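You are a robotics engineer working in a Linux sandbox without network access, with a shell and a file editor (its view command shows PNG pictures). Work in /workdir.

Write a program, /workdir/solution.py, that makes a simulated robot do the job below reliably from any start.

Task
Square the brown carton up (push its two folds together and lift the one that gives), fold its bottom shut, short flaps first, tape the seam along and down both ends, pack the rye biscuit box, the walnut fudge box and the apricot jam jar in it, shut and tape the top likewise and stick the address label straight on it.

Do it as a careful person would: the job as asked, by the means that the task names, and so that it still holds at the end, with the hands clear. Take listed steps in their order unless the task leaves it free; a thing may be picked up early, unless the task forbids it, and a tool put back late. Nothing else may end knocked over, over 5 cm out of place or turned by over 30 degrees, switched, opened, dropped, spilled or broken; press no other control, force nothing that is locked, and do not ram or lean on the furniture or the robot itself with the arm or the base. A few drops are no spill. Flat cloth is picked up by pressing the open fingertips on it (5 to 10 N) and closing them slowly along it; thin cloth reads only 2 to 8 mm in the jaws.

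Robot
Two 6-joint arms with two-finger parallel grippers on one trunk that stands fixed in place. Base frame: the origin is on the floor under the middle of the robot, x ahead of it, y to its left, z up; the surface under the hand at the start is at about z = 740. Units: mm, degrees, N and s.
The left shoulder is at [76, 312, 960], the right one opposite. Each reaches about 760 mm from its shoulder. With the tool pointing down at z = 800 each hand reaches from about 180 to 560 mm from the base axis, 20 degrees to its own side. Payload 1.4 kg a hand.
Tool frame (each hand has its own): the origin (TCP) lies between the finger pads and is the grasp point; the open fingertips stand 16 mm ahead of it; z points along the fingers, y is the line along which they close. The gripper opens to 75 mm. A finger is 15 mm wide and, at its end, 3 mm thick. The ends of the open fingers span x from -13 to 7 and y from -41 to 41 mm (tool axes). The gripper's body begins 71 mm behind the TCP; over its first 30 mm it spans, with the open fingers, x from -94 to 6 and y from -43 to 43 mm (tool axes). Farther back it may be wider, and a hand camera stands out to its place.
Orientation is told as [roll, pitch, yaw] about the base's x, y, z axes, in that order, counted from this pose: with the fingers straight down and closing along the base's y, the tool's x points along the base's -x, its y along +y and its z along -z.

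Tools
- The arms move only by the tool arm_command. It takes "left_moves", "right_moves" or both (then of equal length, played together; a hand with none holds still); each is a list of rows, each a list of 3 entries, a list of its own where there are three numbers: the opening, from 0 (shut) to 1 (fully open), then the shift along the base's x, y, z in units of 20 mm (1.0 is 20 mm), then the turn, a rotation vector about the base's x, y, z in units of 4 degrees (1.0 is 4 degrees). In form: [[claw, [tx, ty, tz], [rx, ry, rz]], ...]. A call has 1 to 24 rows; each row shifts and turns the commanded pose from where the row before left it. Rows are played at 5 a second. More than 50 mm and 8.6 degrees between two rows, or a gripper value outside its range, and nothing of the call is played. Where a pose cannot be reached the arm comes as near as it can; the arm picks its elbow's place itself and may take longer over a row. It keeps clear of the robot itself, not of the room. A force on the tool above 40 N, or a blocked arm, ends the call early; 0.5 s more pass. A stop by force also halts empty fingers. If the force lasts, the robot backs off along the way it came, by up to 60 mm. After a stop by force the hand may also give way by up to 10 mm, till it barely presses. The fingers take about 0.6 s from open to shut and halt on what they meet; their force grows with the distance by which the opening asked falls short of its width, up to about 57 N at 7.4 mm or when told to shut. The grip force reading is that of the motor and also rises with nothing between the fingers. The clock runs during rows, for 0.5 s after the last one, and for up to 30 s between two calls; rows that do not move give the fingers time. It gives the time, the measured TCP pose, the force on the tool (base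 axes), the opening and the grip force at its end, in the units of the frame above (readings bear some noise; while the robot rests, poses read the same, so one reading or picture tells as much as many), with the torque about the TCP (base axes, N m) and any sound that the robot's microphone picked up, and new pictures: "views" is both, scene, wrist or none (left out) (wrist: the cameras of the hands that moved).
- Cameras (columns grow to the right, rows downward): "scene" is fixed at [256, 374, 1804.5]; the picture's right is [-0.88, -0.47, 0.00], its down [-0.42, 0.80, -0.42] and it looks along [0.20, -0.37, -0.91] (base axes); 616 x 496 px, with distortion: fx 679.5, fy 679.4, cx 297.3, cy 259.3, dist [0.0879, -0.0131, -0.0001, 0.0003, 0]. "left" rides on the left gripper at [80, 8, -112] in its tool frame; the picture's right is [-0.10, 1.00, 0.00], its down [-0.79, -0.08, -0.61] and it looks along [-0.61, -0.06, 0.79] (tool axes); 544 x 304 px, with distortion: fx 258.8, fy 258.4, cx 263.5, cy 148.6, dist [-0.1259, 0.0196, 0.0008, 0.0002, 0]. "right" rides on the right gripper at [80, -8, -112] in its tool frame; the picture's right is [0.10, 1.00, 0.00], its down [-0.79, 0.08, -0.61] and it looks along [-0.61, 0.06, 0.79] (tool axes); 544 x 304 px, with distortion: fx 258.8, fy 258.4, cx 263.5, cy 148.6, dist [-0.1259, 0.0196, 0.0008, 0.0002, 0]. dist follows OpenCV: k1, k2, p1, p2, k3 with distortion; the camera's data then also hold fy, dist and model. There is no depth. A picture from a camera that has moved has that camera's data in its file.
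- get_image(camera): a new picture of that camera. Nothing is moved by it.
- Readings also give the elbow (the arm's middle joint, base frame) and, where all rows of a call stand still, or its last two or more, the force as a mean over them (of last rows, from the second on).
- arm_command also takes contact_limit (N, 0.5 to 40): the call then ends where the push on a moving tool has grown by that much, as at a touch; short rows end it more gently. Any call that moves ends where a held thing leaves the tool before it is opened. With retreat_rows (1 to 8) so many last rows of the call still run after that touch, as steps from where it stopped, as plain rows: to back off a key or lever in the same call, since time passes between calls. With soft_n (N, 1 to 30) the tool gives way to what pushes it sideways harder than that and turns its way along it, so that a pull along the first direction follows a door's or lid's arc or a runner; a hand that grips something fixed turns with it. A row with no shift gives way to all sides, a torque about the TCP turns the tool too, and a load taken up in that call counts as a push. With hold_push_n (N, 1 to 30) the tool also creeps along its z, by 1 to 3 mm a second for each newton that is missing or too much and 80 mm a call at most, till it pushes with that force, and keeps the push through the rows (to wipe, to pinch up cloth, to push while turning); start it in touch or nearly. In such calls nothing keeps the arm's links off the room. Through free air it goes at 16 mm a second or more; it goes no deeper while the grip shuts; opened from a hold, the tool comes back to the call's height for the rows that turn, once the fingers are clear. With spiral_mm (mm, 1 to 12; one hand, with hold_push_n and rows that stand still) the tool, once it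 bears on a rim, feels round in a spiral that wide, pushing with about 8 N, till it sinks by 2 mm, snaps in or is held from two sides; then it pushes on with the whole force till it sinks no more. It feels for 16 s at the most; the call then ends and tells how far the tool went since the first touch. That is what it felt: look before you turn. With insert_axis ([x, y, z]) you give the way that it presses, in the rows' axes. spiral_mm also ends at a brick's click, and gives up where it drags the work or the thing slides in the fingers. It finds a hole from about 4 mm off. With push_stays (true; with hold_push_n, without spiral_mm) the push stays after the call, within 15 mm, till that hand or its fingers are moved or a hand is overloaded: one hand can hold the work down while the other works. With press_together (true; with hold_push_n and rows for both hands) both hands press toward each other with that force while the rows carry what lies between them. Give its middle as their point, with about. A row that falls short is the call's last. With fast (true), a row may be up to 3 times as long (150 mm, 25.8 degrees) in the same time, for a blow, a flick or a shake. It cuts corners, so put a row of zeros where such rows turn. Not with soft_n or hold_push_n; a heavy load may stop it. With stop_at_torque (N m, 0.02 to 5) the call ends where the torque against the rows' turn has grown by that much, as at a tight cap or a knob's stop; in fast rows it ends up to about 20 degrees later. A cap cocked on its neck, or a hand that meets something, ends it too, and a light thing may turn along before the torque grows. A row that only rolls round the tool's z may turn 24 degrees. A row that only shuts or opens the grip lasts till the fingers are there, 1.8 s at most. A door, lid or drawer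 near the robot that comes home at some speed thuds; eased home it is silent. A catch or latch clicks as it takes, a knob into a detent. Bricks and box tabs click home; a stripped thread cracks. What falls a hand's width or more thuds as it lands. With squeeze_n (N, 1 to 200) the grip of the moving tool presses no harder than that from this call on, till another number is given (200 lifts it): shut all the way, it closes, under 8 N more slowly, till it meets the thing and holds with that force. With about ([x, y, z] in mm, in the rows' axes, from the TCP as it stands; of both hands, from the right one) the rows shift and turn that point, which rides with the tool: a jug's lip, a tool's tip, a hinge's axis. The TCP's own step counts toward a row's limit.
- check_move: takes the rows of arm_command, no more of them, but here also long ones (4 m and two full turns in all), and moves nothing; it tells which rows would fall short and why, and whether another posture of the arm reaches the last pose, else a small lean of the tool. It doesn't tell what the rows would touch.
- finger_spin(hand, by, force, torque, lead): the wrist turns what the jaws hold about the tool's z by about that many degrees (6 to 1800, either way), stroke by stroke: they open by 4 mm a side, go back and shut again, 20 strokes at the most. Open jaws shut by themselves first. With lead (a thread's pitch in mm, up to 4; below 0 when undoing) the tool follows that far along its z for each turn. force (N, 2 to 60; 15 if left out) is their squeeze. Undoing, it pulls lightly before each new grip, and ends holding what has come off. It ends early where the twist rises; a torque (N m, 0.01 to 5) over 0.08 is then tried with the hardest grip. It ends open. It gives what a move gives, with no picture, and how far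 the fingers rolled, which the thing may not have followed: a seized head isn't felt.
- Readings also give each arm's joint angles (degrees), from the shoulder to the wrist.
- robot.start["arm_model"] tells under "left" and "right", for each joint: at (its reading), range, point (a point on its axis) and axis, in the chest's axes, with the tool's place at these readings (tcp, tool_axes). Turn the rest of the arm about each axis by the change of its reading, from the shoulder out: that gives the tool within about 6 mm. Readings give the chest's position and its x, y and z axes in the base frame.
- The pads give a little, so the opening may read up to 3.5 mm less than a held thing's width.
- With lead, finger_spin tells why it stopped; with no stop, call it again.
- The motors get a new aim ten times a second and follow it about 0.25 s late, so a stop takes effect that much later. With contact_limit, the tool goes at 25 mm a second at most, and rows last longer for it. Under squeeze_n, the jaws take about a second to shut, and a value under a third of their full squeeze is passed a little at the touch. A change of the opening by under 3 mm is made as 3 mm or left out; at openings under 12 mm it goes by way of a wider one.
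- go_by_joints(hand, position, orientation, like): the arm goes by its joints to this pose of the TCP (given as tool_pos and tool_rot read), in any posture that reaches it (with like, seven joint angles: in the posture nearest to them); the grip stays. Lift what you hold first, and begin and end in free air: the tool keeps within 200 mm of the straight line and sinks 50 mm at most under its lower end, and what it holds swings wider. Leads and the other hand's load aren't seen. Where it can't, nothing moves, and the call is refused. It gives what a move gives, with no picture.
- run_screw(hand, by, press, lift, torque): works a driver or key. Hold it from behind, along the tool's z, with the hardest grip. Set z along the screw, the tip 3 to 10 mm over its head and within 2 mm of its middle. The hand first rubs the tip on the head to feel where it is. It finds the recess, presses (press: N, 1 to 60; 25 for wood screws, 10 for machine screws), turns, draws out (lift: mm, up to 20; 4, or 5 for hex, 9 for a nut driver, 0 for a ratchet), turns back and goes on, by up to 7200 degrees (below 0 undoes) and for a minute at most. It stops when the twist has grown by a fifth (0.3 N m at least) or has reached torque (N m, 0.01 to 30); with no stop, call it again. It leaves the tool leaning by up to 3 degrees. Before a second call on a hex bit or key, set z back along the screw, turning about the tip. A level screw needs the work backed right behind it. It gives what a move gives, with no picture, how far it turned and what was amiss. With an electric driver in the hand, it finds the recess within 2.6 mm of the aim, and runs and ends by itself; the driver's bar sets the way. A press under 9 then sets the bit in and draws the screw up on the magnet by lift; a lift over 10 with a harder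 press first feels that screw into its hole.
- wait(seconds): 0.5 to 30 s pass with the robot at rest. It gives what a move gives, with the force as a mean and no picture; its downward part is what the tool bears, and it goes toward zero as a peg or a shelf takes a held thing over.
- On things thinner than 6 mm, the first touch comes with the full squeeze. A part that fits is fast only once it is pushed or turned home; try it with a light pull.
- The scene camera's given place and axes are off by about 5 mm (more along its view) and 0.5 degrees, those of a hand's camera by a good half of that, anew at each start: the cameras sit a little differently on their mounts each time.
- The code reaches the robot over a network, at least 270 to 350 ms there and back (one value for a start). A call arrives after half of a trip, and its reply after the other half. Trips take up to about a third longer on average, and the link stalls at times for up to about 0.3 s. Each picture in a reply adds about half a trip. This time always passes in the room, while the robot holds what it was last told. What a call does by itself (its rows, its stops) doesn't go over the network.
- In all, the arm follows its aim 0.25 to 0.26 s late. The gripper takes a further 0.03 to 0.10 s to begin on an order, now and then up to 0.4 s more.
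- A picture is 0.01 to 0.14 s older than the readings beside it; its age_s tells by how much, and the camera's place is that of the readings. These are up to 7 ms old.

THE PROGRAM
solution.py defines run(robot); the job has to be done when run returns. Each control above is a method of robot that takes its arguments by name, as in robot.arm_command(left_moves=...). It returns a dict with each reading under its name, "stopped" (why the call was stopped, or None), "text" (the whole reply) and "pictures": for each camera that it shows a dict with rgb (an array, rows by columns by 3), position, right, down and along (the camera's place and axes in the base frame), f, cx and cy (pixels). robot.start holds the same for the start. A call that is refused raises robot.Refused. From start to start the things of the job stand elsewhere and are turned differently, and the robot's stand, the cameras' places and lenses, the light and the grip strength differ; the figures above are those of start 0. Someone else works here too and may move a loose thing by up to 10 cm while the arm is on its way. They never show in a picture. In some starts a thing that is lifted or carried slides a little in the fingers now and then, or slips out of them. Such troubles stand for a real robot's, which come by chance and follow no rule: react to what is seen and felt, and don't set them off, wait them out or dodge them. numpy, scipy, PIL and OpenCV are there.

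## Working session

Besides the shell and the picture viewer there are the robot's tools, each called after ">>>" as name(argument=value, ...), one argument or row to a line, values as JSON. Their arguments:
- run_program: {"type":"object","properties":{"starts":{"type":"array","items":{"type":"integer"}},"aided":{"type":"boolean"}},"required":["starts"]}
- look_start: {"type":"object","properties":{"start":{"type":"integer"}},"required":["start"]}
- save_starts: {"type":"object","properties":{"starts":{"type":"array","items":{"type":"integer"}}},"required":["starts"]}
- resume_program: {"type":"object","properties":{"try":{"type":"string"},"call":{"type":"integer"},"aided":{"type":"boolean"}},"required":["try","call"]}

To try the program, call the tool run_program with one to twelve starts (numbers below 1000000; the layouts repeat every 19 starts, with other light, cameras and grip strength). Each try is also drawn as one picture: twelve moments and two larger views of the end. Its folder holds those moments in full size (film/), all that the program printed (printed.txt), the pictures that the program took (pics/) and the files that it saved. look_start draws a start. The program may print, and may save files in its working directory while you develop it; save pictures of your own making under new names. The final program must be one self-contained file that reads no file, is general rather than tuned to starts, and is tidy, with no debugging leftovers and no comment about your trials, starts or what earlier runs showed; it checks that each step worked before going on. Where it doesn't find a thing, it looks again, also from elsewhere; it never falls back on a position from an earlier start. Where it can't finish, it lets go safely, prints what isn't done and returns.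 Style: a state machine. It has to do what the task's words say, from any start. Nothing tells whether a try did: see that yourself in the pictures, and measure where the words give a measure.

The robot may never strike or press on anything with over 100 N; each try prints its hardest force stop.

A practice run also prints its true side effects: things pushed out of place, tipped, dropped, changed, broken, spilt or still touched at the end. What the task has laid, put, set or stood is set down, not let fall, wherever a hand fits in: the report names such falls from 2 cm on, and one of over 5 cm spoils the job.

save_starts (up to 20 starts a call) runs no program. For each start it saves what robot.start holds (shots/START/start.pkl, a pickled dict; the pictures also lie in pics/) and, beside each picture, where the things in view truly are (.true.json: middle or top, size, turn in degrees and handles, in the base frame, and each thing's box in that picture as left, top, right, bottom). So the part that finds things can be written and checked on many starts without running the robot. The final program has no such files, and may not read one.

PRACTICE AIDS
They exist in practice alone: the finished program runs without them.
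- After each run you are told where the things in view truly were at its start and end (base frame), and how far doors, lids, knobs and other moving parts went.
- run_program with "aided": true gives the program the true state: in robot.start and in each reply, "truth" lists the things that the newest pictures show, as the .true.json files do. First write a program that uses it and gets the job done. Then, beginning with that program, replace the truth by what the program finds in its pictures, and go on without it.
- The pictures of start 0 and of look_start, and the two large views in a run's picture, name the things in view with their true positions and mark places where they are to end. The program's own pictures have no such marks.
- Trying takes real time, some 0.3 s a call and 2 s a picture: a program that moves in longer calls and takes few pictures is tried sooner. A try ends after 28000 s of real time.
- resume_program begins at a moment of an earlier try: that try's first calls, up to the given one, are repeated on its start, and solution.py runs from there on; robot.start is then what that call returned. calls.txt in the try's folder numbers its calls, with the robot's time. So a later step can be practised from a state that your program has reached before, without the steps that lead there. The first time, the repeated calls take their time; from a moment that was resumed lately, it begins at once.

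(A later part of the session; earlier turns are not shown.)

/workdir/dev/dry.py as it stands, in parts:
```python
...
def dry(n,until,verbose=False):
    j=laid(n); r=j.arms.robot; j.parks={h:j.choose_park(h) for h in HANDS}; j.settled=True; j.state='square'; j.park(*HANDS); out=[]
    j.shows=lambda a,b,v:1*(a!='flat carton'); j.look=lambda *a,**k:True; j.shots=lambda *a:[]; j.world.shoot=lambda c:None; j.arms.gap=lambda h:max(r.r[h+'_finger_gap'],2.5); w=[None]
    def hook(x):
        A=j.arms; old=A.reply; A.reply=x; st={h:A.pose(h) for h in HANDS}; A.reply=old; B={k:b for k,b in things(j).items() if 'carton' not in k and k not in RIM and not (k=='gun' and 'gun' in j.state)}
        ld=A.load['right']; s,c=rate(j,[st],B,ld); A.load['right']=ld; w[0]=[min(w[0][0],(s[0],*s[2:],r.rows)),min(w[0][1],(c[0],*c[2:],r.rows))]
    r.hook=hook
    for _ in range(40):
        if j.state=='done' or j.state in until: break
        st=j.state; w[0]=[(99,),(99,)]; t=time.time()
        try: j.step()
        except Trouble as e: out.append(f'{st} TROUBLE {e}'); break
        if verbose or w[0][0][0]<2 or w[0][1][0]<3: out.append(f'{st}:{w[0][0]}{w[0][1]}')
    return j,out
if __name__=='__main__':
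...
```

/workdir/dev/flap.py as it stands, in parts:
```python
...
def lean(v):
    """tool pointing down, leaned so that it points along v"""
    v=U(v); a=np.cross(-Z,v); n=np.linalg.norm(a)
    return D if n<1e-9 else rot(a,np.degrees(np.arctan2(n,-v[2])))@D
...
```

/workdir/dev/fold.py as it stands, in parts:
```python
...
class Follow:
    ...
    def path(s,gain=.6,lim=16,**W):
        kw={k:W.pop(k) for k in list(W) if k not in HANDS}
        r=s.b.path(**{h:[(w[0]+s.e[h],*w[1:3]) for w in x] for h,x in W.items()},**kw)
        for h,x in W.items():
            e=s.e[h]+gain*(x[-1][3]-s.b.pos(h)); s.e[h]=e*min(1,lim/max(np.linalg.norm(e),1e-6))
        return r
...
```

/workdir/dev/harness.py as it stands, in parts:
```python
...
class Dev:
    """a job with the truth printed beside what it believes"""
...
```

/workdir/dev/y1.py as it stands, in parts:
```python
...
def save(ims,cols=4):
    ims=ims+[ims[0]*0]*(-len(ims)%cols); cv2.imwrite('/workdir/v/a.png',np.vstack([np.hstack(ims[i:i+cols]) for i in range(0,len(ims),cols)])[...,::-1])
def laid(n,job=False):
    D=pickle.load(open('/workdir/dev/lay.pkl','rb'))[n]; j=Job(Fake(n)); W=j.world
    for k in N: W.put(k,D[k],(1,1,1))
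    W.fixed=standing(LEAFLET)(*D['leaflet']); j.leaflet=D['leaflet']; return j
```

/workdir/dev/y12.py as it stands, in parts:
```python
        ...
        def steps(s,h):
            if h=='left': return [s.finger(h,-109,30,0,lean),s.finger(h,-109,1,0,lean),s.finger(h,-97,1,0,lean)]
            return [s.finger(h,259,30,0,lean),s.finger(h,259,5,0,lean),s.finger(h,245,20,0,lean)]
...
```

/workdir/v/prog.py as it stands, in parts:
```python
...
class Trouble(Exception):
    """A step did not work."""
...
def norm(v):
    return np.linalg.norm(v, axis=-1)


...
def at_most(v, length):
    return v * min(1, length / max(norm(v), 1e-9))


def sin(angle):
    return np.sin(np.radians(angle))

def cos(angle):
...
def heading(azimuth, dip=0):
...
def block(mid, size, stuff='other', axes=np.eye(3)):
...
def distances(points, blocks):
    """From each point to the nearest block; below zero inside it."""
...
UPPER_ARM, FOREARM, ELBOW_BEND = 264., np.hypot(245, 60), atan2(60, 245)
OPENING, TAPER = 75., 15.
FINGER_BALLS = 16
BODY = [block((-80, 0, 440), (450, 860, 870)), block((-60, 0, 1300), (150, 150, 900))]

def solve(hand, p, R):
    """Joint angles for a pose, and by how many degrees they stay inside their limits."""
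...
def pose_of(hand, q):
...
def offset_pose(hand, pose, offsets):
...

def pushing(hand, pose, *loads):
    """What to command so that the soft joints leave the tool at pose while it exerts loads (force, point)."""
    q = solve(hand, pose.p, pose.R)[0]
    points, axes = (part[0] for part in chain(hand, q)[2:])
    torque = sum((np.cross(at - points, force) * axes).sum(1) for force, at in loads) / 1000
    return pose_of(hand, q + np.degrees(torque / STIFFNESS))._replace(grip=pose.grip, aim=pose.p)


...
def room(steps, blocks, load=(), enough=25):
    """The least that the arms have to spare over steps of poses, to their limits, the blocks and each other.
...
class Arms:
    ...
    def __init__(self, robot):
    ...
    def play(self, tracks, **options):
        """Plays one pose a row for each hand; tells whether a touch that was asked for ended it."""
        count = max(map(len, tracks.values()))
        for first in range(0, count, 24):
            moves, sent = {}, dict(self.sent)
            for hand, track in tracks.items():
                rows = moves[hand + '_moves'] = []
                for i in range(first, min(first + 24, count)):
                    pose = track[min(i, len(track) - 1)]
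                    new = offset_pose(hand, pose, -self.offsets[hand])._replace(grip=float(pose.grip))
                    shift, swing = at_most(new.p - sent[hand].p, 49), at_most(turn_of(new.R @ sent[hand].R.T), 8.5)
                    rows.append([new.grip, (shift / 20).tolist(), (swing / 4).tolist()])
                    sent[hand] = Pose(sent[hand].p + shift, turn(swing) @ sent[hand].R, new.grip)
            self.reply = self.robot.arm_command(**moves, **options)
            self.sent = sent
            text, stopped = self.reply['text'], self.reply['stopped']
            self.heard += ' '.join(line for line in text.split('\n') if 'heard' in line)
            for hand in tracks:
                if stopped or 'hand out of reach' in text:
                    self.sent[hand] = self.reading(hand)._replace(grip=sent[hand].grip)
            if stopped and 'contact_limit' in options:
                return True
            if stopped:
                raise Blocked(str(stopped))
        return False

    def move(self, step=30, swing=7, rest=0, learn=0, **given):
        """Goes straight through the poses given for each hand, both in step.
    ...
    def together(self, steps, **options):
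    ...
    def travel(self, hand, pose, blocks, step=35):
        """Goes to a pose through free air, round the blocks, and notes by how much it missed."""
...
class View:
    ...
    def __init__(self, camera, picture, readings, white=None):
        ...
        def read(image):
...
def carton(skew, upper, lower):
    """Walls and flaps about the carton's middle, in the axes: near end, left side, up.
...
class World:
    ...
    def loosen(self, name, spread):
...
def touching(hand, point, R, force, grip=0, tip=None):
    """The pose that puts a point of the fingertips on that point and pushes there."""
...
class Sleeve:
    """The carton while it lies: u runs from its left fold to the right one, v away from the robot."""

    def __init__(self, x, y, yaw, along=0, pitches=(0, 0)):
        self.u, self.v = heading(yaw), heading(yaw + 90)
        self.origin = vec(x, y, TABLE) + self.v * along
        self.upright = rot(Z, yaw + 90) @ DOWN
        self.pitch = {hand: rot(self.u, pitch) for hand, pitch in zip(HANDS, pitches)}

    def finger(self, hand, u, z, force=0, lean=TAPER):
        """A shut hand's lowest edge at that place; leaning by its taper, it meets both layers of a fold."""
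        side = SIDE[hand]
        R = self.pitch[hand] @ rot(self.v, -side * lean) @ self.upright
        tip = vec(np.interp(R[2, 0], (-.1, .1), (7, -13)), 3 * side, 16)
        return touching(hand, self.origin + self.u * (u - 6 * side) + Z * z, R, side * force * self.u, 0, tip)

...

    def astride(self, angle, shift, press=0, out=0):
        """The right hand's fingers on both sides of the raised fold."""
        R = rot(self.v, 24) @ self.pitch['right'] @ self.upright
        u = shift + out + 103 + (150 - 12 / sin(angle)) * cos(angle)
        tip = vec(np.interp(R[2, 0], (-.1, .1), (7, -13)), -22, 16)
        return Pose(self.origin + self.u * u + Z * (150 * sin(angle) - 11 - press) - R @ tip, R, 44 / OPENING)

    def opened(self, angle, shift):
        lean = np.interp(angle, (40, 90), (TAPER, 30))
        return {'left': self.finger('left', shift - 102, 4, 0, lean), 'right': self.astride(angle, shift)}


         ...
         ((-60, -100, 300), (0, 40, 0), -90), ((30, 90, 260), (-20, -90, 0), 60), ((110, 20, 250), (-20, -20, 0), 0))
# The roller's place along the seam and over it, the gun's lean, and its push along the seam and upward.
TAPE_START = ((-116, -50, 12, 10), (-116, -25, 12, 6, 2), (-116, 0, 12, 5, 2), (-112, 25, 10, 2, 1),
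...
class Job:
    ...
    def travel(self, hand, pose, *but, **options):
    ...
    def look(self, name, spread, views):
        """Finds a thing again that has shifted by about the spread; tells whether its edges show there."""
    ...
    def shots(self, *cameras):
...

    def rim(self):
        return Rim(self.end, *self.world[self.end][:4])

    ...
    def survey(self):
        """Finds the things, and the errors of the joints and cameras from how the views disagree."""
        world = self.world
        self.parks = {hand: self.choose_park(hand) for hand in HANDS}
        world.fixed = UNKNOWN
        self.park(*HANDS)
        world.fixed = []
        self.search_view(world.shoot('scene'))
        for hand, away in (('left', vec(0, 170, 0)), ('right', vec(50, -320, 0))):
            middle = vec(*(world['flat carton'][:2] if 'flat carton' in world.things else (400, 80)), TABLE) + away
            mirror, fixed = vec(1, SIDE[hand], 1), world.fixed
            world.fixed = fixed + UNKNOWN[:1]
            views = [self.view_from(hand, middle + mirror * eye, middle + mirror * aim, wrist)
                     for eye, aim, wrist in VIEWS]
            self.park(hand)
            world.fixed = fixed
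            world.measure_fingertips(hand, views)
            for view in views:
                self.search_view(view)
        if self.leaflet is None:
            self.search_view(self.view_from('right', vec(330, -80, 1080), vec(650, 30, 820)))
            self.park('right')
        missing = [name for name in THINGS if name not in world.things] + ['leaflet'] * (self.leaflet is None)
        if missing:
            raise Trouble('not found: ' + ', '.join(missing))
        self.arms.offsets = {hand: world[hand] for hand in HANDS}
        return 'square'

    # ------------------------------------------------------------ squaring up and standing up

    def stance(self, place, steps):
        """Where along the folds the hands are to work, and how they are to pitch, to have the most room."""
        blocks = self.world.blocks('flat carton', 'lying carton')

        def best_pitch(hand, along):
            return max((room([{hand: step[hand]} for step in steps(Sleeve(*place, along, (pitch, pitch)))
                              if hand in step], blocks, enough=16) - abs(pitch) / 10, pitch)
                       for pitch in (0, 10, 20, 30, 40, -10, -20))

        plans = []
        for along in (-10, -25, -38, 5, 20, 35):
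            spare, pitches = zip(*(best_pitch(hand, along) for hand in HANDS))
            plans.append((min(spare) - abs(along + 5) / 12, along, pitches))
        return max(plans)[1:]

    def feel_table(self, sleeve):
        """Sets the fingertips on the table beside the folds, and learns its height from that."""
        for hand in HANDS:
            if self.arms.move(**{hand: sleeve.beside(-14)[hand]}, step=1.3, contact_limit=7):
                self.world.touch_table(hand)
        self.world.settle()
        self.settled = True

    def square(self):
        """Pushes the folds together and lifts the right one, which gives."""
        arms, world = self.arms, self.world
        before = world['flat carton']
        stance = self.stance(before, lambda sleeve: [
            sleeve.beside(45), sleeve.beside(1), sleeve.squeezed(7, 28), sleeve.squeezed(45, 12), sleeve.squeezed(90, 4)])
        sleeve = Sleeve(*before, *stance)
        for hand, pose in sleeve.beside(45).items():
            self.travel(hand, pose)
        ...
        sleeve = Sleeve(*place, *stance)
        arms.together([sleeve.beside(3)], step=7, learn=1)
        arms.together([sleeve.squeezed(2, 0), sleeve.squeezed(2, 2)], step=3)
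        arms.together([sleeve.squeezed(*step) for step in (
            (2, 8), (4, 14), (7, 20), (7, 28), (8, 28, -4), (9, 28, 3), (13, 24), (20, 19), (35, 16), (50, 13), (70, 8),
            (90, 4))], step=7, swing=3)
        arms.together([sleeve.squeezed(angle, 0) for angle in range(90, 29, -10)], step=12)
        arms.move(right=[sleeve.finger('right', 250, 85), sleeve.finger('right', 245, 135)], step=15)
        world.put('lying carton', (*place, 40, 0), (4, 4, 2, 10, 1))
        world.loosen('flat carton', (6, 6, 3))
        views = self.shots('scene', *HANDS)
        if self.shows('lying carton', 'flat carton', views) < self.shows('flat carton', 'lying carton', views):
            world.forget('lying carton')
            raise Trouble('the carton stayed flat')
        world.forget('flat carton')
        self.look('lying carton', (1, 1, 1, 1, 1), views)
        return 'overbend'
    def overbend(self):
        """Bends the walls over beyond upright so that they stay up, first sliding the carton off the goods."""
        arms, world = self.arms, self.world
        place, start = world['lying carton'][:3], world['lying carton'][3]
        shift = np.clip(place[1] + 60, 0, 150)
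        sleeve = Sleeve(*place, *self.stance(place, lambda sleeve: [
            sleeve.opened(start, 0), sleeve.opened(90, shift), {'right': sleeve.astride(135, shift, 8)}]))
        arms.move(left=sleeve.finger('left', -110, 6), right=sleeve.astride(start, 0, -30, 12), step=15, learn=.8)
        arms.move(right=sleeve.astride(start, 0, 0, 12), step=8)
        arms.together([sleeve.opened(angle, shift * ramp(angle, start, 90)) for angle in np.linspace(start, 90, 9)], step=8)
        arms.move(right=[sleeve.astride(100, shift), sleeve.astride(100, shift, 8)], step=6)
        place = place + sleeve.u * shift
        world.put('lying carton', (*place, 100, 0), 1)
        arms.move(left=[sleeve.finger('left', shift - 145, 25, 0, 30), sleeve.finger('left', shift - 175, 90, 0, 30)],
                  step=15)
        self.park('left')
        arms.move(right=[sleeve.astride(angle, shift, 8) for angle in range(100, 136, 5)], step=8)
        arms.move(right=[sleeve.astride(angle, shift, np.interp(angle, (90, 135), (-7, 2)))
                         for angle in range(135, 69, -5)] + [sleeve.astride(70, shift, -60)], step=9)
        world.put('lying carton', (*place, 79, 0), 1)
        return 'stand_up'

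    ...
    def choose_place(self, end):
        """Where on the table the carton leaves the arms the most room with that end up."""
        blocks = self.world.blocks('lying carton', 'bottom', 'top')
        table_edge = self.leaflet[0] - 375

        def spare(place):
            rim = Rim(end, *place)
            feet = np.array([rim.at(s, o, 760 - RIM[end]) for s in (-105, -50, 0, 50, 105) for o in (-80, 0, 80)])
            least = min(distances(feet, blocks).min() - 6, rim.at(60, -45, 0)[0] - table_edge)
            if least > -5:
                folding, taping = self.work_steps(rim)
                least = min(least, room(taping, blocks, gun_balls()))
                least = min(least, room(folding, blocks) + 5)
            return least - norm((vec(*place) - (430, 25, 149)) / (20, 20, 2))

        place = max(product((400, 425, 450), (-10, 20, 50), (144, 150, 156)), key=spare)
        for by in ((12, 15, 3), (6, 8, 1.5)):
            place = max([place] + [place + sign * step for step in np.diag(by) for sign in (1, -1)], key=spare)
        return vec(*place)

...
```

```bash
cd /workdir; python - <<'EOF'
import re
def sub(f,a,b,n=1):
    s=open(f).read(); assert s.count(a)>=1,(f,a); open(f,'w').write(s.replace(a,b,n))
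def between(f,a,b,new):
    s=open(f).read(); i=s.index(a); k=s.index(b,i); open(f,'w').write(s[:i]+new+s[k:])
open('dev/ed.py','w').write('''def sub(f,a,b,n=1):
    f='/workdir/src/'+{'a':'a_arms','b':'b_eyes','c':'c_poses','d':'d_job'}[f]+'.py'; s=open(f).read(); assert s.count(a)>=1,(f,a); open(f,'w').write(s.replace(a,b,n))
def between(f,a,b,new):
    f='/workdir/src/'+{'a':'a_arms','b':'b_eyes','c':'c_poses','d':'d_job'}[f]+'.py'; s=open(f).read(); i=s.index(a); k=s.index(b,i) if b else len(s); open(f,'w').write(s[:i]+new+s[k:])
''')
EOF
cd dev; python - <<'EOF'
from ed import *
sub('a',"OPENING, TAPER = 75., 15.","OPENING = 75.")
sub('a',"BODY = [block((-80, 0, 440), (450, 860, 870))","BODY = [block((-63, 0, 440), (484, 860, 880))")
between('c',"    def finger(self","    def astride",'''    def finger(self, hand, u, z, force=0, lean=30):
        """The leading edge of a shut hand's fingertips at that place, pushing toward the other hand."""
        side = SIDE[hand]
        R = self.pitch[hand] @ rot(self.v, -side * lean) @ self.upright
        tip = vec(np.interp(R[2, 0], (-.1, .1), (7, -13)), -3 * side, 16)
        return touching(hand, self.origin + self.u * u + Z * z, R, side * force * self.u, 0, tip)

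    def beside(self, z, heights=(0, 0)):
        return {'left': self.finger('left', -110, 3.5 + z + heights[0]),
                'right': self.finger('right', 260, 8.5 + z + heights[1])}

    def squeezed(self, angle, force, heights=(0, 0)):
        """Both folds pushed together, where their layers meet, while the right one rises."""
        return {'left': self.finger('left', -101 + .2 * force, 3.5 + heights[0], force),
                'right': self.finger('right', 101 + 150 * cos(angle) - .2 * force,
                                     3.3 + 150 * sin(angle) - angle / 12 + heights[1], force)}

    def pressing(self, z, force=0, drag=np.zeros(3)):
        """Both hands on top of the flat carton."""
        return {hand: touching(hand, self.origin + self.u * u + Z * (z + 10 + u / 100),
                               rot(self.v, -SIDE[hand] * 12) @ self.upright, drag * force - Z * (force + .01))
                for hand, u in zip(HANDS, (-30, 170))}

''')
sub('c',"""        lean = np.interp(angle, (40, 90), (TAPER, 30))
        return {'left': self.finger('left', shift - 102, 4, 0, lean), 'right': self.astride(angle, shift)}""",
"""        return {'left': self.finger('left', shift - 102, 7), 'right': self.astride(angle, shift)}""")
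between('d',"    def stance(self","    def feel_table",'''    def stance(self, place, steps, alongs=(-10, -25, -38, 5, 20, 35), pitches=(0, 10, 20, 30, 40, -10, -20)):
        """The most room that the hands can have, where along the folds that is, and how they pitch for it."""
        blocks = self.world.blocks('flat carton', 'lying carton')

        def best_pitch(hand, along):
            return max((room([{hand: step[hand]} for step in steps(Sleeve(*place, along, (pitch, pitch)))
                              if hand in step], blocks, enough=16) - abs(pitch) / 10, pitch)
                       for pitch in pitches)

        plans = []
        for along in alongs:
            spare, chosen = zip(*(best_pitch(hand, along) for hand in HANDS))
            plans.append((min(spare) - abs(along + 5) / 12, along, chosen))
        return max(plans)

    @staticmethod
    def squeezing(sleeve):
        return [sleeve.beside(35), sleeve.beside(0), sleeve.squeezed(9, 28), sleeve.squeezed(90, 4)]

    def make_room(self):
        """Draws the flat carton to where both hands fit beside its folds."""
        arms, world = self.arms, self.world
        place, blocks = world['flat carton'], world.blocks('flat carton')
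        if self.stance(place, self.squeezing)[0] > 3 or self.tries['drawn', 'flat'] >= 2:
            return 'square'
        self.tries['drawn', 'flat'] += 1
        outline = np.array([(u, v, 10) for u in range(-101, 252, 22) for v in range(-128, 129, 32)], float)

        def clear(at):
            sleeve = Sleeve(*at)
            points = sleeve.origin + outline @ rot(Z, at[2]).T
            middle = min((sleeve.origin + sleeve.u * u)[0] for u in (-101, 251))
            return min(distances(points, blocks).min(), points[:, 0].min() - 150, middle - self.table_edge() - 50)

        def merit(by):
            if min(clear(place + by * part) for part in (.3, .6, 1)) < min(clear(place) - 1, 8):
                return -np.inf
            spare = self.stance(place + by, lambda sleeve: self.squeezing(sleeve)[1::2], (-10,), (0, 25))[0]
            return spare - norm(by / (20, 20, 8))

        by = max(map(np.array, product((0, -30, 30, -60, 60, -90), (0, -30, 30, -60, 60), (0, -12, 12, -24, 24))), key=merit)
        start, end = Sleeve(*place), Sleeve(*(place + by))
        for hand, pose in start.pressing(30).items():
            self.travel(hand, pose)
        arms.together([start.pressing(0), start.pressing(0, 12)], step=6)
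        drag = .5 * at_most(vec(*by[:2], 0), 1)
        arms.together([Sleeve(*(place + by * part)).pressing(0, 12, drag) for part in np.linspace(0, 1, 5)], step=8, swing=3)
        arms.together([end.pressing(0, 8), end.pressing(0), end.pressing(90)], step=12)
        world.put('flat carton', place + by, 1)
        if not self.look('flat carton', (15, 15, 5), self.shots('scene', *HANDS)):
            raise Trouble('the flat carton is not to be seen')
        return 'make_room'

''')
sub('d',"sleeve.beside(-14)[hand]","sleeve.beside(-16, (0, -5))[hand]")
between('d',"    def square(self","        world.put('lying carton', (*place, 40, 0)",'''    def fold_gives(self, sleeve, heights):
        """Pushes the folds together and lifts the right one; they come nearer if it gives."""
        arms = self.arms

        def span_after(*steps):
            arms.together([sleeve.squeezed(*step, heights) for step in steps], step=7, swing=3)
            left, right = (pose.p + pose.R @ vec(-3, 0, 16) for pose in map(arms.pose, HANDS))
            return norm(left - right)

        arms.together([sleeve.beside(0, heights)], step=6, learn=1)
        arms.together([sleeve.beside(0, heights)], learn=.5)
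        arms.together([sleeve.squeezed(2, 0, heights), sleeve.squeezed(2, 2, heights)], step=3)
        if span_after((2, 6)) > 342:
            flat = span_after((3, 16))
            span_after((8, 21), (9, 24))
            span_after((9, 30))
            if 6 < flat - span_after((14, 22), (22, 18), (32, 16)) < 45:
                return True
            span_after((15, 12), (3, 5))
        arms.together([sleeve.squeezed(2, 0, heights), sleeve.beside(2), sleeve.beside(15)], step=8)
        return False

    def square(self):
        """Pushes the folds together and lifts the right one, which gives."""
        arms, world = self.arms, self.world
        before = world['flat carton']
        stance = self.stance(before, self.squeezing)[1:]
        sleeve = Sleeve(*before, *stance)
        for hand, pose in sleeve.beside(35).items():
            self.travel(hand, pose)
        if not self.look('flat carton', (3, 3, 1), self.shots('scene', *HANDS)):
            raise Trouble('the flat carton is not to be seen')
        if norm(world['flat carton'] - before) > 10:
            return 'square'
        arms.together([Sleeve(*world['flat carton'], *stance).beside(10, (0, -5))], step=15, learn=.8)
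        if not self.settled:
            self.feel_table(sleeve)
        place = world['flat carton']
        sleeve = Sleeve(*place, *stance)
        heights = FOLD_HEIGHTS[self.tries['squeezed'] % len(FOLD_HEIGHTS)]
        self.tries['squeezed'] += 1
        if not self.fold_gives(sleeve, heights):
            world.loosen('flat carton', (5, 5, 2))
            if self.tries['squeezed'] >= 2 * len(FOLD_HEIGHTS):
                raise Trouble('the carton stayed flat')
            return 'square'
        arms.together([sleeve.squeezed(*step) for step in ((40, 15), (50, 13), (60, 11), (70, 8), (80, 6), (90, 4))], step=7)
        arms.together([sleeve.squeezed(angle, 0) for angle in range(90, 29, -10)], step=12)
        arms.move(right=[sleeve.finger('right', 250, 85), sleeve.finger('right', 245, 135)], step=15)
''')
sub('d',"""self.stance(place, lambda sleeve: [
            sleeve.opened(start, 0), sleeve.opened(90, shift), {'right': sleeve.astride(135, shift, 8)}]))""","""self.stance(place, lambda sleeve: [
            sleeve.opened(start, 0), sleeve.opened(90, shift), {'right': sleeve.astride(135, shift, 8)}])[1:])""")
sub('d',"sleeve.finger('left', -110, 6)","sleeve.finger('left', -110, 9)")
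sub('d',"""        arms.move(left=[sleeve.finger('left', shift - 145, 25, 0, 30), sleeve.finger('left', shift - 175, 90, 0, 30)],
                  step=15)""","""        arms.move(left=[sleeve.finger('left', shift - 145, 28), sleeve.finger('left', shift - 175, 90)], step=15)""")
sub('d',"        table_edge = self.leaflet[0] - 375\n","")
sub('d',"rim.at(60, -45, 0)[0] - table_edge","rim.at(60, -45, 0)[0] - self.table_edge()")
sub('d',"""    def rim(self):""","""    def table_edge(self):
        return self.leaflet[0] - 375

    def rim(self):""")
sub('d',"        return 'square'\n\n    # ---","        return 'make_room'\n\n    # ---")
sub('d',"# The roller's place","""# How far above the line where a fold's layers meet the left and the right fingers push, try by try.
FOLD_HEIGHTS = ((0, 0), (0, -1.5), (-1, 1.5), (1.5, 0), (-1, -3), (1, 2.5))
# The roller's place""")
EOF
sed -i "s/j.state='square'/j.state='make_room'/; s/j.shows=lambda/j.fold_gives=lambda s,h:[j.arms.together([s.beside(0),s.squeezed(9,30),s.squeezed(32,16)])]; j.shows=lambda/; s/return j,out/out.append(I(j.world['flat carton']-start)); return j,out/; s/j=laid(n); r=/j=laid(n); start=j.world['flat carton']; r=/" dry.py
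timeout 500 python dry.py "range(0,19,2)" place_carton > ../v/d0.txt 2>&1 & timeout 500 python dry.py "range(1,19,2)" place_carton > ../v/d1.txt 2>&1; wait; cat ../v/d0.txt ../v/d1.txt
```

```text
0 [462. -18. 150.] 296 (0,0,0)
2 [437.  28. 150.] 301 (0,0,0)
4 [425.  58. 153.] 359 stand_up:(11, 'r', 6, 330)(-2, 'r', 'tip', 'body', 300) (-90,-30,0)
6 [425.   20.  148.5] 354 (30,-60,-12)
8 [406.  20. 144.] 369 square:(18, 'r', 3, 122)(2, 'l', 'fing', 'rye bi', 125) stand_up:(15, 'r', 4, 369)(1, 'r', 'tip', 'body', 311) (0,0,0)
10 [444.  20. 150.] 290 overbend:(-6, 'r', 4, 210)(18, 'l', 'fing', 'rye bi', 110) (0,0,0)
12 [450.  28. 150.] 354 make_room:(0, 'r', 4, 59)(21, 'r', 'fing', 'table', 72) square:(0, 'r', 4, 100)(16, 'l', 'fing', 'walnut', 114) (-30,30,-24)
14 [425.   20.  148.5] 398 square:(17, 'r', 3, 146)(-16, 'l', 'fing', 'rye bi', 147) overbend:(17, 'l', 4, 272)(-12, 'l', 'fing', 'rye bi', 204) stand_up:(10, 'r', 4, 398)(-3, 'r', 'tip', 'body', 340) (-30,0,0)
16 [444.  20. 150.] 344 make_room:(16, 'r', 4, 26)(-17, 'r', 'fing', 'feeder', 78) (30,-60,12)
18 [425.   65.  154.5] 299 (0,0,0)
1 [419.  20. 150.] 385 make_room:(16, 'r', 4, 29)(-33, 'r', 'cam', 'body', 69) (30,60,24)
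3 [444.  20. 150.] 304 (0,0,0)
5 [419.  35. 150.] 352 (60,0,0)
7 [444.  20. 150.] 297 (0,0,0)
9 [431.  20. 150.] 358 make_room:(0, 'r', 3, 62)(4, 'r', 'body', 'feeder', 79) (-60,30,-12)
11 [444.  20. 150.] 303 (0,0,0)
13 [437.  28. 150.] 300 (0,0,0)
15 [444.  20. 150.] 305 (0,0,0)
17 [431.  50. 153.] 308 (0,0,0)
```

```bash
cd /workdir/dev; cat > plan.py <<'EOF'
from y8 import *
def plan(j,extra=()):
    im=np.full((330,480,3),255,np.uint8); px=lambda p:(int(240-p[1]*.4),int(340-p[0]*.4))
    signs=np.array([(i,k,l) for i in (1,-1) for k in (1,-1) for l in (1,-1)])
    for b in j.world.blocks()+BODY+list(extra):
        cv2.polylines(im,[cv2.convexHull(np.array([px(p) for p in b.mid+(signs*b.half)@b.axes.T]))],True,(160,90,0) if b.stuff=='card' else (0,0,0))
    cv2.line(im,px((j.table_edge(),600)),px((j.table_edge(),-600)),(255,0,0)); return im
if __name__=='__main__': save([plan(laid(n)) for n in eval(sys.argv[1])],2)
EOF
timeout 100 python plan.py "(14,4,9,12)"
```

```text
(no output)
```

View /workdir/v/a.png

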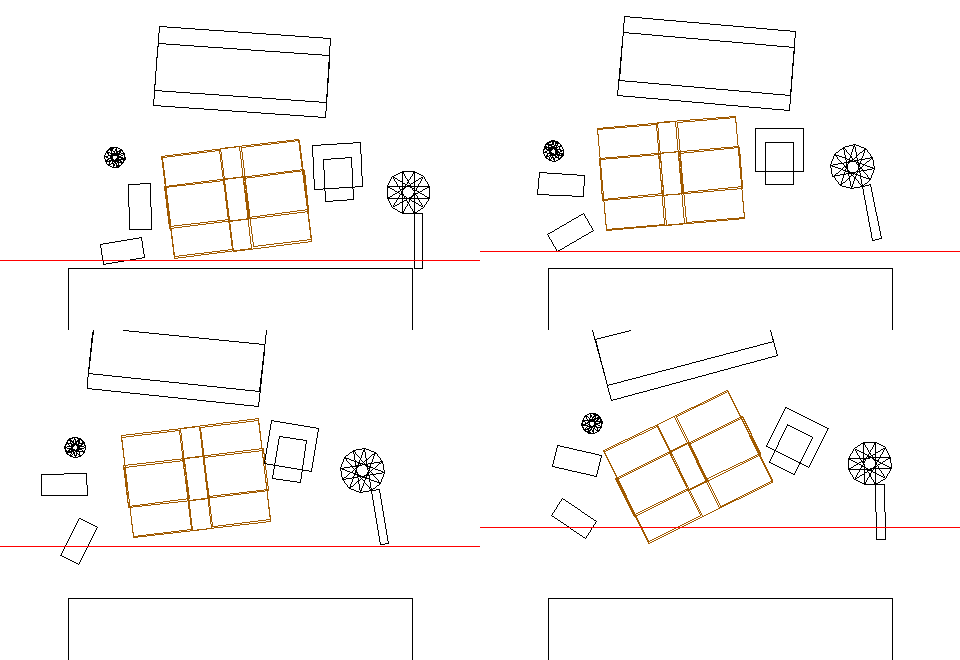

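```bash
cd /workdir/dev; python - <<'EOF'
from ed import *
sub('a',"def pushing(hand","""def within_limits(hand, pose):
    \"\"\"The pose, tilted about its TCP as far as the wrist's limits call for.\"\"\"
    for _ in range(4):
        q = solve(hand, pose.p, pose.R)[0]
        allowed = np.clip(q, LIMITS[:, 0] + 1.5, LIMITS[:, 1] - 1.5)
        if np.abs(allowed - q)[3:].max() > .3:
            pose = pose._replace(R=pose_of(hand, allowed).R)
    return pose


def pushing(hand""")
sub('a',"new = offset_pose(hand, pose, -self.offsets[hand])._replace(grip=float(pose.grip))","new = within_limits(hand, offset_pose(hand, pose, -self.offsets[hand]))._replace(grip=float(pose.grip))")
between('c',"    def __init__(self, x, y, yaw, along=0","    def beside",'''    def __init__(self, x, y, yaw, along=0, tilts=((0, 30), (0, 30))):
        self.u, self.v = heading(yaw), heading(yaw + 90)
        self.origin = vec(x, y, TABLE) + self.v * along
        self.upright = rot(Z, yaw + 90) @ DOWN
        self.pitch = {hand: rot(self.u, pitch) for hand, (pitch, _) in zip(HANDS, tilts)}
        self.lean = {hand: lean for hand, (_, lean) in zip(HANDS, tilts)}

    def finger(self, hand, u, z, force=0):
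        """The leading edge of a shut hand's fingertips at that place, pushing toward the other hand."""
        side = SIDE[hand]
        R = self.pitch[hand] @ rot(self.v, -side * self.lean[hand]) @ self.upright
        tip = vec(np.interp(R[2, 0], (-.1, .1), (7, -13)), -3 * side, 16)
        return touching(hand, self.origin + self.u * u + Z * z, R, side * force * self.u, 0, tip)

''')
sub('c',"""rot(self.v, -SIDE[hand] * 12) @ self.upright, drag * force - Z * (force + .01))
                for hand, u in zip(HANDS, (-30, 170))}""","""self.pitch[hand] @ rot(self.v, -SIDE[hand] * 12) @ self.upright,
                               drag * force - Z * (force + .01))
                for hand, u in zip(HANDS, (-20, 150))}""")
sub('c',"'left', -110, 3.5","'left', -108, 3.5"); sub('c',"'right', 260, 8.5","'right', 258, 8.5")
between('d',"    def stance(self","    @staticmethod\n    def squeezing",'''    def stance(self, steps, alongs=(-10, -25, -38, 5, 20, 35), pitches=(0, 10, 20, 30, 40, -10, -20), leans=(30,)):
        """The most room that the hands can have, where along the folds that is, and how they tilt for it."""
        blocks = self.world.blocks('flat carton', 'lying carton')

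        def best_tilt(along, hand):
            return max((room([{hand: step[hand]} for step in steps(along, (tilt, tilt)) if hand in step], blocks, enough=16)
                        - abs(tilt[0]) / 10 + (tilt[1] - 30) * .8, tilt) for tilt in product(pitches, leans))

        plans = []
        for along in alongs:
            spare, tilts = zip(*(best_tilt(along, hand) for hand in HANDS))
            plans.append((min(spare) - abs(along + 5) / 12, along, tilts))
        return max(plans)

''')
between('d',"    @staticmethod\n    def squeezing","    def feel_table",'''    def squeezing_stance(self, place, **options):
        def steps(*stance):
            sleeve = Sleeve(*place, *stance)
            return [sleeve.beside(0), sleeve.squeezed(9, 28), sleeve.squeezed(90, 4)]

        return self.stance(steps, **options)

    def roomier_place(self, place):
        """A place to which the flat carton can be drawn, with more room for the hands beside its folds."""
        blocks = self.world.blocks('flat carton')
        outline = np.array([(u, v, 10) for u in np.linspace(-101, 251, 17) for v in np.linspace(-128, 128, 13)])

        def clear(x, y, yaw):
            points = vec(x, y, TABLE) + outline @ rot(Z, yaw).T
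            folds = x + min(cos(yaw) * u for u in (-101, 251))
            return min(distances(points, blocks).min(), points[:, 0].min() - 150, folds - self.table_edge() - 50)

        def merit(goal):
            if min(clear(*at) for at in np.linspace(place, goal, 5)) < min(clear(*place) - 2, 6):
                return -np.inf
            spare = self.squeezing_stance(goal, alongs=(-35, 30), pitches=(0, 25))[0]
            return min(spare, 10) - norm((goal - place) / (25, 25, 10))

        best = (merit(place), tuple(place))
        for spread, count in ((1, 200), (.4, 60), (.2, 30)):
            goals = best[1] + self.arms.random.normal(size=(count, 3)) * (50, 35, 14) * spread
            best = max([best] + [(merit(goal), tuple(goal)) for goal in goals])
        return vec(*best[1])

    def make_room(self):
        """Draws the flat carton to where both hands fit beside its folds."""
        arms, world = self.arms, self.world
        place = world['flat carton']
        if self.tries['drawn', 'flat'] >= 2 or self.squeezing_stance(place)[0] > 2:
            return 'square'
        self.tries['drawn', 'flat'] += 1
        goal = self.roomier_place(place)
        if norm(goal - place) < 8:
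            return 'square'
        stance = self.stance(lambda *stance: [Sleeve(*at, *stance).pressing(0) for at in (place, goal)])[1:]
        way = [Sleeve(*at, *stance) for at in np.linspace(place, goal, 5)]
        for hand, pose in way[0].pressing(30).items():
            self.travel(hand, pose)
        arms.together([way[0].pressing(0), way[0].pressing(0, 12)], step=6)
        drag = .5 * at_most(way[-1].origin - way[0].origin, 1)
        arms.together([sleeve.pressing(0, 12, drag) for sleeve in way], step=8, swing=3)
        arms.together([way[-1].pressing(0, 8), way[-1].pressing(0), way[-1].pressing(90)], step=12)
        world.put('flat carton', goal, 1)
        if not self.look('flat carton', (15, 15, 5), self.shots('scene', *HANDS)):
            raise Trouble('the flat carton is not to be seen')
        return 'make_room'

''')
sub('d',"stance = self.stance(before, self.squeezing)[1:]","stance = self.squeezing_stance(before, leans=(30, 23))[1:]")
between('d',"        sleeve = Sleeve(*place, *self.stance(place, lambda","        arms.move(left=sleeve.finger('left', -110, 9)",'''
        def steps(*stance):
            sleeve = Sleeve(*place, *stance)
            return [sleeve.opened(start, 0), sleeve.opened(90, shift), {'right': sleeve.astride(135, shift, 8)}]

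        sleeve = Sleeve(*place, *self.stance(steps, leans=(30, 20))[1:])
''')
EOF
timeout 550 python dry.py "(14,16,10,4)" place_carton > ../v/d0.txt 2>&1 & time timeout 550 python dry.py "(1,9,12,5,6)" place_carton > ../v/d1.txt 2>&1; wait; cat ../v/d0.txt ../v/d1.txt
```

```text
14 [425.   20.  148.5] 372 square:(21, 'r', 3, 118)(-10, 'r', 'fing', 'feeder', 119) overbend:(17, 'l', 4, 244)(-10, 'l', 'fing', 'rye bi', 178) (-13,-6,-4)
16 [444.  20. 150.] 339 make_room:(16, 'r', 4, 26)(-10, 'r', 'cam', 'body', 68) (3,-20,10)
10 [444.  20. 150.] 289 (0,0,0)
4 [425.  58. 153.] 360 (16,0,-24)
1 [419.  20. 150.] 365 square:(16, 'r', 4, 103)(-2, 'r', 'fing', 'feeder', 121) (72,29,17)
9 [431.  20. 150.] 356 (-33,5,-9)
12 [450.  28. 150.] 363 (-30,5,-25)
5 [419.  35. 150.] 349 stand_up:(7, 'r', 4, 349)(-12, 'r', 'tip', 'body', 291) (-48,11,21)
6 [425.   20.  148.5] 344 (-15,-15,4)
real	0m43.143s
user	1m10.341s
sys	0m0.279s
```

```bash
cd /workdir/dev; python - <<'EOF'
from ed import *
sub('d',"""            return min(spare, 10) - norm((goal - place) / (25, 25, 10))""","""            near_flap = goal[0] + 100 * cos(goal[2]) + 145 * sin(goal[2])
            return min(spare, 10, near_flap - 175) - norm((goal - place) / (25, 25, 10))""")
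EOF
cd ..; cat > solution.py <<'EOF'
import sys; sys.path.insert(0,'/workdir/dev')
from harness import *
def run(robot): Dev(robot).run(until=('fold_short',),most=25)
EOF
```

```text
(no output)
```

>>> run_program(
  starts=[14,36,23],
  aided=true,
)

```text
start 14: the program ran to its end; ended at 200 s after 93 calls; force stops 1, the hardest at 44 N; side effects: parcel label feed is still touched; picture: runs/104_start14/film.png
truly, at the start (base frame, mm): brown carton middle [344.0, 83.0, 742.0], turned -83.0 degrees; rye biscuit box middle [333.0, 250.0, 760.0], turned -179.0 degrees; brown carton inside top [297.0, 78.0, 818.0], turned -83.0 degrees; walnut fudge box middle [223.0, 294.0, 758.0], turned -80.0 degrees; apricot jam jar middle [456.0, 313.0, 765.0], turned -113.0 degrees; address label middle [401.0, -246.0, 815.0], turned -87.0 degrees; brown carton back bottom flap middle [271.0, -76.0, 751.0], turned to 0.0 degrees (shut 90.0, open 0.0); brown carton back wall middle [362.0, -65.0, 751.0], turned to 178.0 degrees (shut 90.0, open 0.0); brown carton front bottom flap middle [253.0, 73.0, 742.0], turned to 0.0 degrees (shut 90.0, open 0.0); brown carton left bottom flap middle [254.0, 98.0, 748.0], turned to 0.0 degrees (shut 90.0, open 0.0); brown carton left wall middle [341.0, 108.0, 748.0], turned to 2.0 degrees (shut 90.0, open 0.0); brown carton back top flap middle [453.0, -54.0, 751.0], turned to 0.0 degrees (shut 90.0, open 0.0); brown carton left top flap middle [428.0, 119.0, 748.0], turned to 0.0 degrees (shut 90.0, open 0.0); brown carton front top flap middle [435.0, 94.0, 742.0], turned to 0.0 degrees (shut 90.0, open 0.0); label feeder middle [431.0, -244.0, 777.0], turned -87.0 degrees; parcel leaflet middle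 [669.0, -6.0, 873.0], turned -94.0 degrees
truly, at the end (base frame, mm): brown carton middle [360.0, 67.0, 742.0], turned -73.0 degrees; rye biscuit box middle [333.0, 250.0, 760.0], turned -179.0 degrees; brown carton inside top [315.0, 53.0, 818.0], turned -73.0 degrees; walnut fudge box middle [223.0, 294.0, 758.0], turned -80.0 degrees; apricot jam jar middle [456.0, 313.0, 765.0], turned -113.0 degrees; address label middle [401.0, -246.0, 815.0], turned -86.0 degrees; label feeder middle [431.0, -245.0, 777.0], turned -86.0 degrees; brown carton left wall middle [353.0, 91.0, 748.0], turned to 2.0 degrees (shut 90.0, open 0.0); brown carton left top flap middle [437.0, 116.0, 748.0], turned to 0.0 degrees (shut 90.0, open 0.0); brown carton front top flap middle [447.0, 93.0, 742.0], turned to 0.1 degrees (shut 90.0, open 0.0); brown carton back wall middle [403.0, -77.0, 751.0], turned to 178.0 degrees (shut 90.0, open 0.0); brown carton left bottom flap middle [269.0, 66.0, 748.0], turned to 0.0 degrees (shut 90.0, open 0.0); brown carton back top flap middle [491.0, -50.0, 751.0], turned to 0.0 degrees (shut 90.0, open 0.0); brown carton front bottom flap middle [272.0, 41.0, 742.0], turned to 0.1 degrees (shut 90.0, open 0.0); brown carton back bottom flap middle [316.0, -103.0, 751.0], turned to 0.0 degrees (shut 90.0, open 0.0); red tape gun middle [363.0, -420.0, 769.0], turned -7.0 degrees
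truly, parts that move: brown carton back bottom flap turns from 90 (shut) to 0 (open) degrees: 0 at the start, 0 to 0 on the way, 0 at the end; brown carton back wall turns from 90 (shut) to 0 (open) degrees: 178 at the start, 178 to 178 on the way, 178 at the end; brown carton front bottom flap turns from 90 (shut) to 0 (open) degrees: 0 at the start, 0 to 0.1 on the way, 0.1 at the end; brown carton left bottom flap turns from 90 (shut) to 0 (open) degrees: 0 at the start, 0 to 0 on the way, 0 at the end; brown carton left wall turns from 90 (shut) to 0 (open) degrees: 2 at the start, 2 to 2 on the way, 2 at the end; brown carton back top flap turns from 90 (shut) to 0 (open) degrees: 0 at the start, 0 to 0 on the way, 0 at the end; brown carton left top flap turns from 90 (shut) to 0 (open) degrees: 0 at the start, 0 to 0 on the way, 0 at the end; brown carton front top flap turns from 90 (shut) to 0 (open) degrees: 0 at the start, 0 to 0.1 on the way, 0.1 at the end
 survey fl(7,0) fe(4,-2) gu(1,0) ry(10,-1) wa(10,1) ap(10,-3)
== 39 make_room bot (59s)
 [48] look flat ca ok true(341,81,-83) err(7,-5,-1) s89/152 l76/84 r79/85
== 48 make_room bot (75s)
 [56] look flat ca ok true(338,66,-67) err(8,-4,-1) s109/161 l70/78 r76/82
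== 56 make_room bot (87s)
== 56 square bot (87s)
 [61] look flat ca ok true(338,66,-67) err(8,-4,-1) s51/86 l96/145 r54/56
== 69 square bot (101s)
 [74] look flat ca ok true(346,65,-70) err(5,-7,-1) s70/116 l89/128 r0/58
== 80 square bot (112s)
 [85] look flat ca ok true(360,67,-73) err(5,-9,-1) s67/108 l101/143 r0/58
== 85 square bot (117s)
 [90] look flat ca ok true(360,67,-73) err(6,-8,-1) s60/111 l98/151 r0/58
   [92] ['stopped in row 4 (right hand): the force on the tool passed its limit at 44 N (the readings are from after the']
TROUBLE square Blocked('stopped in row 4 (right hand): the force on the tool passed its limit at 44 N (the readings are from after the stop); the commanded pose is now the measured one') touched = self.play({hand: track + track[-1:] * rest for hand, track i
 [93]  true(360,67,-73)

start 36: the program ran to its end; ended at 186 s after 72 calls; force stops 0; side effects: none; picture: runs/104_start36/film.png
truly, at the start (base frame, mm): rye biscuit box middle [431.0, 424.0, 760.0], turned -55.0 degrees; brown carton inside top [365.0, 142.0, 818.0], turned -121.0 degrees; walnut fudge box middle [281.0, 378.0, 758.0], turned 2.0 degrees; apricot jam jar middle [532.0, 348.0, 765.0], turned -98.0 degrees; address label middle [481.0, -161.0, 815.0], turned -89.0 degrees; brown carton back bottom flap middle [250.0, 36.0, 751.0], turned to 0.0 degrees (shut 90.0, open 0.0); brown carton back wall middle [328.0, -11.0, 751.0], turned to 178.0 degrees (shut 90.0, open 0.0); brown carton back top flap middle [407.0, -58.0, 751.0], turned to 0.0 degrees (shut 90.0, open 0.0); brown carton front bottom flap middle [327.0, 165.0, 742.0], turned to 0.0 degrees (shut 90.0, open 0.0); brown carton left bottom flap middle [343.0, 184.0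, 748.0], turned to 0.0 degrees (shut 90.0, open 0.0); brown carton left wall middle [418.0, 139.0, 748.0], turned to 2.0 degrees (shut 90.0, open 0.0); brown carton front top flap middle [483.0, 71.0, 742.0], turned to 0.0 degrees (shut 90.0, open 0.0); brown carton left top flap middle [493.0, 95.0, 748.0], turned to 0.0 degrees (shut 90.0, open 0.0); label feeder middle [512.0, -160.0, 777.0], turned -89.0 degrees; red tape gun middle [418.0, -348.0, 769.0], turned -13.0 degrees
truly, at the end (base frame, mm): brown carton middle [400.0, 93.0, 742.0], turned -125.0 degrees; rye biscuit box middle [431.0, 424.0, 760.0], turned -55.0 degrees; brown carton inside top [361.0, 120.0, 818.0], turned -125.0 degrees; walnut fudge box middle [281.0, 378.0, 758.0], turned 2.0 degrees; apricot jam jar middle [532.0, 348.0, 765.0], turned -98.0 degrees; address label middle [481.0, -161.0, 815.0], turned -89.0 degrees; brown carton back wall middle [325.0, -13.0, 821.0], turned to 149.7 degrees (shut 90.0, open 0.0); brown carton back bottom flap middle [250.0, 40.0, 822.0], turned to -1.1 degrees (shut 90.0, open 0.0); brown carton right wall middle [304.0, -42.0, 780.0], turned to 30.3 degrees (shut 90.0, open 0.0); brown carton back top flap middle [399.0, -65.0, 821.0], turned to 0.0 degrees (shut 90.0, open 0.0); brown carton right bottom flap middle [233.0, 9.0, 781.0], turned to 1.2 degrees (shut 90.0, open 0.0); brown carton right top flap middle [375.0, -93.0, 780.0], turned to -0.0 degrees (shut 90.0, open 0.0); brown carton left wall middle [420.0, 123.0, 783.0], turned to 30.3 degrees (shut 90.0, open 0.0); brown carton left bottom flap middle [349.0, 173.0, 783.0], turned to 0.1 degrees (shut 90.0, open 0.0); brown carton front bottom flap middle [325.0, 146.0, 742.0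], turned to 0.1 degrees (shut 90.0, open 0.0); brown carton left top flap middle [492.0, 72.0, 783.0], turned to 0.2 degrees (shut 90.0, open 0.0)
truly, parts that move: brown carton back bottom flap turns from 90 (shut) to 0 (open) degrees: 0 at the start, -4.8 to 0 on the way, -1.1 at the end; brown carton back wall turns from 90 (shut) to 0 (open) degrees: 178 at the start, 82.6 to 178 on the way, 149.7 at the end; brown carton back top flap turns from 90 (shut) to 0 (open) degrees: 0 at the start, 0 to 0 on the way, 0 at the end; brown carton front bottom flap turns from 90 (shut) to 0 (open) degrees: 0 at the start, 0 to 0.2 on the way, 0.1 at the end; brown carton left bottom flap turns from 90 (shut) to 0 (open) degrees: 0 at the start, 0 to 0.1 on the way, 0.1 at the end; brown carton left wall turns from 90 (shut) to 0 (open) degrees: 2 at the start, 2 to 97.4 on the way, 30.3 at the end; brown carton front top flap turns from 90 (shut) to 0 (open) degrees: 0 at the start, 0 to 1 on the way, 1 at the end; brown carton left top flap turns from 90 (shut) to 0 (open) degrees: 0 at the start, 0 to 0.3 on the way, 0.2 at the end
 survey fl(-9,0) fe(-8,1) gu(-7,1) ry(-10,0) wa(-10,-1) ap(-11,0)
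== 36 make_room bot (55s)
== 36 square bot (55s)
 [41] look flat ca ok true(405,118,-121) err(-10,1,1) s159/208 l92/125 r80/104
  shows lying carton 0.56
  shows flat carton 0.13
 [58] look lying c ok true(402,118,-123,40,-) err(-10,2,1,2,-) s155/252 l0/69 r59/70
== 58 overbend bot (86s)
== 68 stand_up bot (106s)
 [71] look lying c NO true(400,93,-125,30,-1) err(-88,-100,3,49,1) s45/164 r0/196 s49/152 s50/147 r1/114 r35/57
TROUBLE stand_up Trouble('the carton is not to be seen') st=j.state; j.step(); s.keep()
 [72]  true(400,93,-125,30,-1)

start 23: the program ran to its end; ended at 299 s after 146 calls; force stops 0; side effects: none; picture: runs/104_start23/film.png
truly, at the start (base frame, mm): brown carton middle [410.0, 197.0, 742.0], turned -85.0 degrees; rye biscuit box middle [388.0, 397.0, 760.0], turned 87.0 degrees; brown carton inside top [363.0, 193.0, 818.0], turned -85.0 degrees; walnut fudge box middle [269.0, 373.0, 758.0], turned 120.0 degrees; apricot jam jar middle [472.0, 416.0, 765.0], turned -69.0 degrees; address label middle [440.0, -148.0, 815.0], turned -90.0 degrees; brown carton back bottom flap middle [332.0, 40.0, 751.0], turned to 0.0 degrees (shut 90.0, open 0.0); brown carton back wall middle [423.0, 48.0, 751.0], turned to 178.0 degrees (shut 90.0, open 0.0); brown carton front bottom flap middle [319.0, 189.0, 742.0], turned to 0.0 degrees (shut 90.0, open 0.0); brown carton left bottom flap middle [321.0, 215.0, 748.0], turned to 0.0 degrees (shut 90.0, open 0.0); brown carton left wall middle [408.0, 222.0, 748.0], turned to 2.0 degrees (shut 90.0, open 0.0); label feeder middle [471.0, -148.0, 777.0], turned -90.0 degrees; brown carton back top flap middle [514.0, 56.0, 751.0], turned to 0.0 degrees (shut 90.0, open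 0.0); brown carton left top flap middle [495.0, 230.0, 748.0], turned to 0.0 degrees (shut 90.0, open 0.0); brown carton front top flap middle [501.0, 205.0, 742.0], turned to 0.0 degrees (shut 90.0, open 0.0); red tape gun middle [397.0, -347.0, 769.0], turned 11.0 degrees
truly, at the end (base frame, mm): brown carton middle [365.0, 1.0, 869.0], turned -26.0 degrees; rye biscuit box middle [380.0, 407.0, 760.0], turned 81.0 degrees; brown carton inside top [399.0, 70.0, 916.0], turned -26.0 degrees; walnut fudge box middle [268.0, 388.0, 758.0], turned 120.0 degrees; apricot jam jar middle [472.0, 416.0, 765.0], turned -69.0 degrees; address label middle [440.0, -148.0, 815.0], turned -90.0 degrees; brown carton front bottom flap middle [366.0, 1.0, 960.0], turned to 0.6 degrees (shut 90.0, open 0.0); brown carton left bottom flap middle [323.0, 105.0, 956.0], turned to 0.5 degrees (shut 90.0, open 0.0); brown carton back bottom flap middle [459.0, 114.0, 960.0], turned to 10.8 degrees (shut 90.0, open 0.0); brown carton right bottom flap middle [506.0, 15.0, 956.0], turned to -1.5 degrees (shut 90.0, open 0.0); brown carton left wall middle [322.0, 106.0, 869.0], turned to 76.5 degrees (shut 90.0, open 0.0); brown carton back wall middle [462.0, 120.0, 869.0], turned to 103.5 degrees (shut 90.0, open 0.0); brown carton right wall middle [505.0, 16.0, 869.0], turned to 76.5 degrees (shut 90.0, open 0.0); brown carton left top flap middle [322.0, 106.0, 782.0], turned to -0.9 degrees (shut 90.0, open 0.0); brown carton front top flap middle [366.0, 2.0, 778.0], turned to 0.9 degrees (shut 90.0, open 0.0); label feeder middle [471.0, -148.0, 777.0], turned -90.0 degrees
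truly, parts that move: brown carton back bottom flap turns from 90 (shut) to 0 (open) degrees: 0 at the start, -38.1 to 32.9 on the way, 10.8 at the end; brown carton back wall turns from 90 (shut) to 0 (open) degrees: 178 at the start, 45 to 178 on the way, 103.5 at the end; brown carton front bottom flap turns from 90 (shut) to 0 (open) degrees: 0 at the start, 0 to 0.7 on the way, 0.6 at the end; brown carton left bottom flap turns from 90 (shut) to 0 (open) degrees: 0 at the start, 0 to 0.5 on the way, 0.5 at the end; brown carton left wall turns from 90 (shut) to 0 (open) degrees: 2 at the start, 2 to 135 on the way, 76.5 at the end; brown carton back top flap turns from 90 (shut) to 0 (open) degrees: 0 at the start, 0 to 5.3 on the way, 0.8 at the end; brown carton left top flap turns from 90 (shut) to 0 (open) degrees: 0 at the start, -0.9 to 0 on the way, -0.9 at the end; brown carton front top flap turns from 90 (shut) to 0 (open) degrees: 0 at the start, 0 to 4.5 on the way, 0.9 at the end
 survey fl(12,-5) fe(3,-8) gu(-3,-4) ry(17,-6) wa(18,-3) ap(17,-8)
== 36 make_room bot (51s)
 [45] look flat ca ok true(376,181,-89) err(11,-4,-2) s88/107 l74/79 r83/98
== 45 make_room bot (67s)
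== 45 square bot (68s)
 [50] look flat ca ok true(376,181,-89) err(11,-6,-1) s159/211 l87/117 r114/225
== 58 square bot (79s)
 [63] look flat ca ok true(374,178,-88) err(12,-6,-1) s156/211 l87/122 r110/231
== 74 square bot (95s)
 [79] look flat ca ok true(379,227,-91) err(13,-8,-1) s67/209 l18/126 r22/216 s139/181 s138/181 l73/141
== 79 square bot (100s)
 [84] look flat ca ok true(379,227,-91) err(14,-7,-1) s152/191 l61/70 r80/115
== 90 square bot (111s)
 [95] look flat ca ok true(379,227,-91) err(14,-6,-1) s153/190 l62/70 r78/113
== 101 square bot (120s)
 [106] look flat ca ok true(383,219,-93) err(13,-6,-1) s145/189 l58/73 r87/117
  shows lying carton 0.61
  shows flat carton 0.22
 [121] look lying c ok true(379,221,-92,38,-) err(12,-6,-1,1,-) s153/226 l0/44 r62/75
== 121 overbend bot (146s)
== 131 stand_up bot (166s)
 [134] look lying c ok true(370,56,-94,78,0) err(8,-6,-1,0,5) s111/147 r81/148
== 141 place_carton bot (184s)
 [146] look bottom ok true(413,60,154,-14,0,-2,11,1) err(10,-7,-2,1,-2,2,0,1) s143/327 r88/184 l99/224
== 146 fold_short bot (190s)
```

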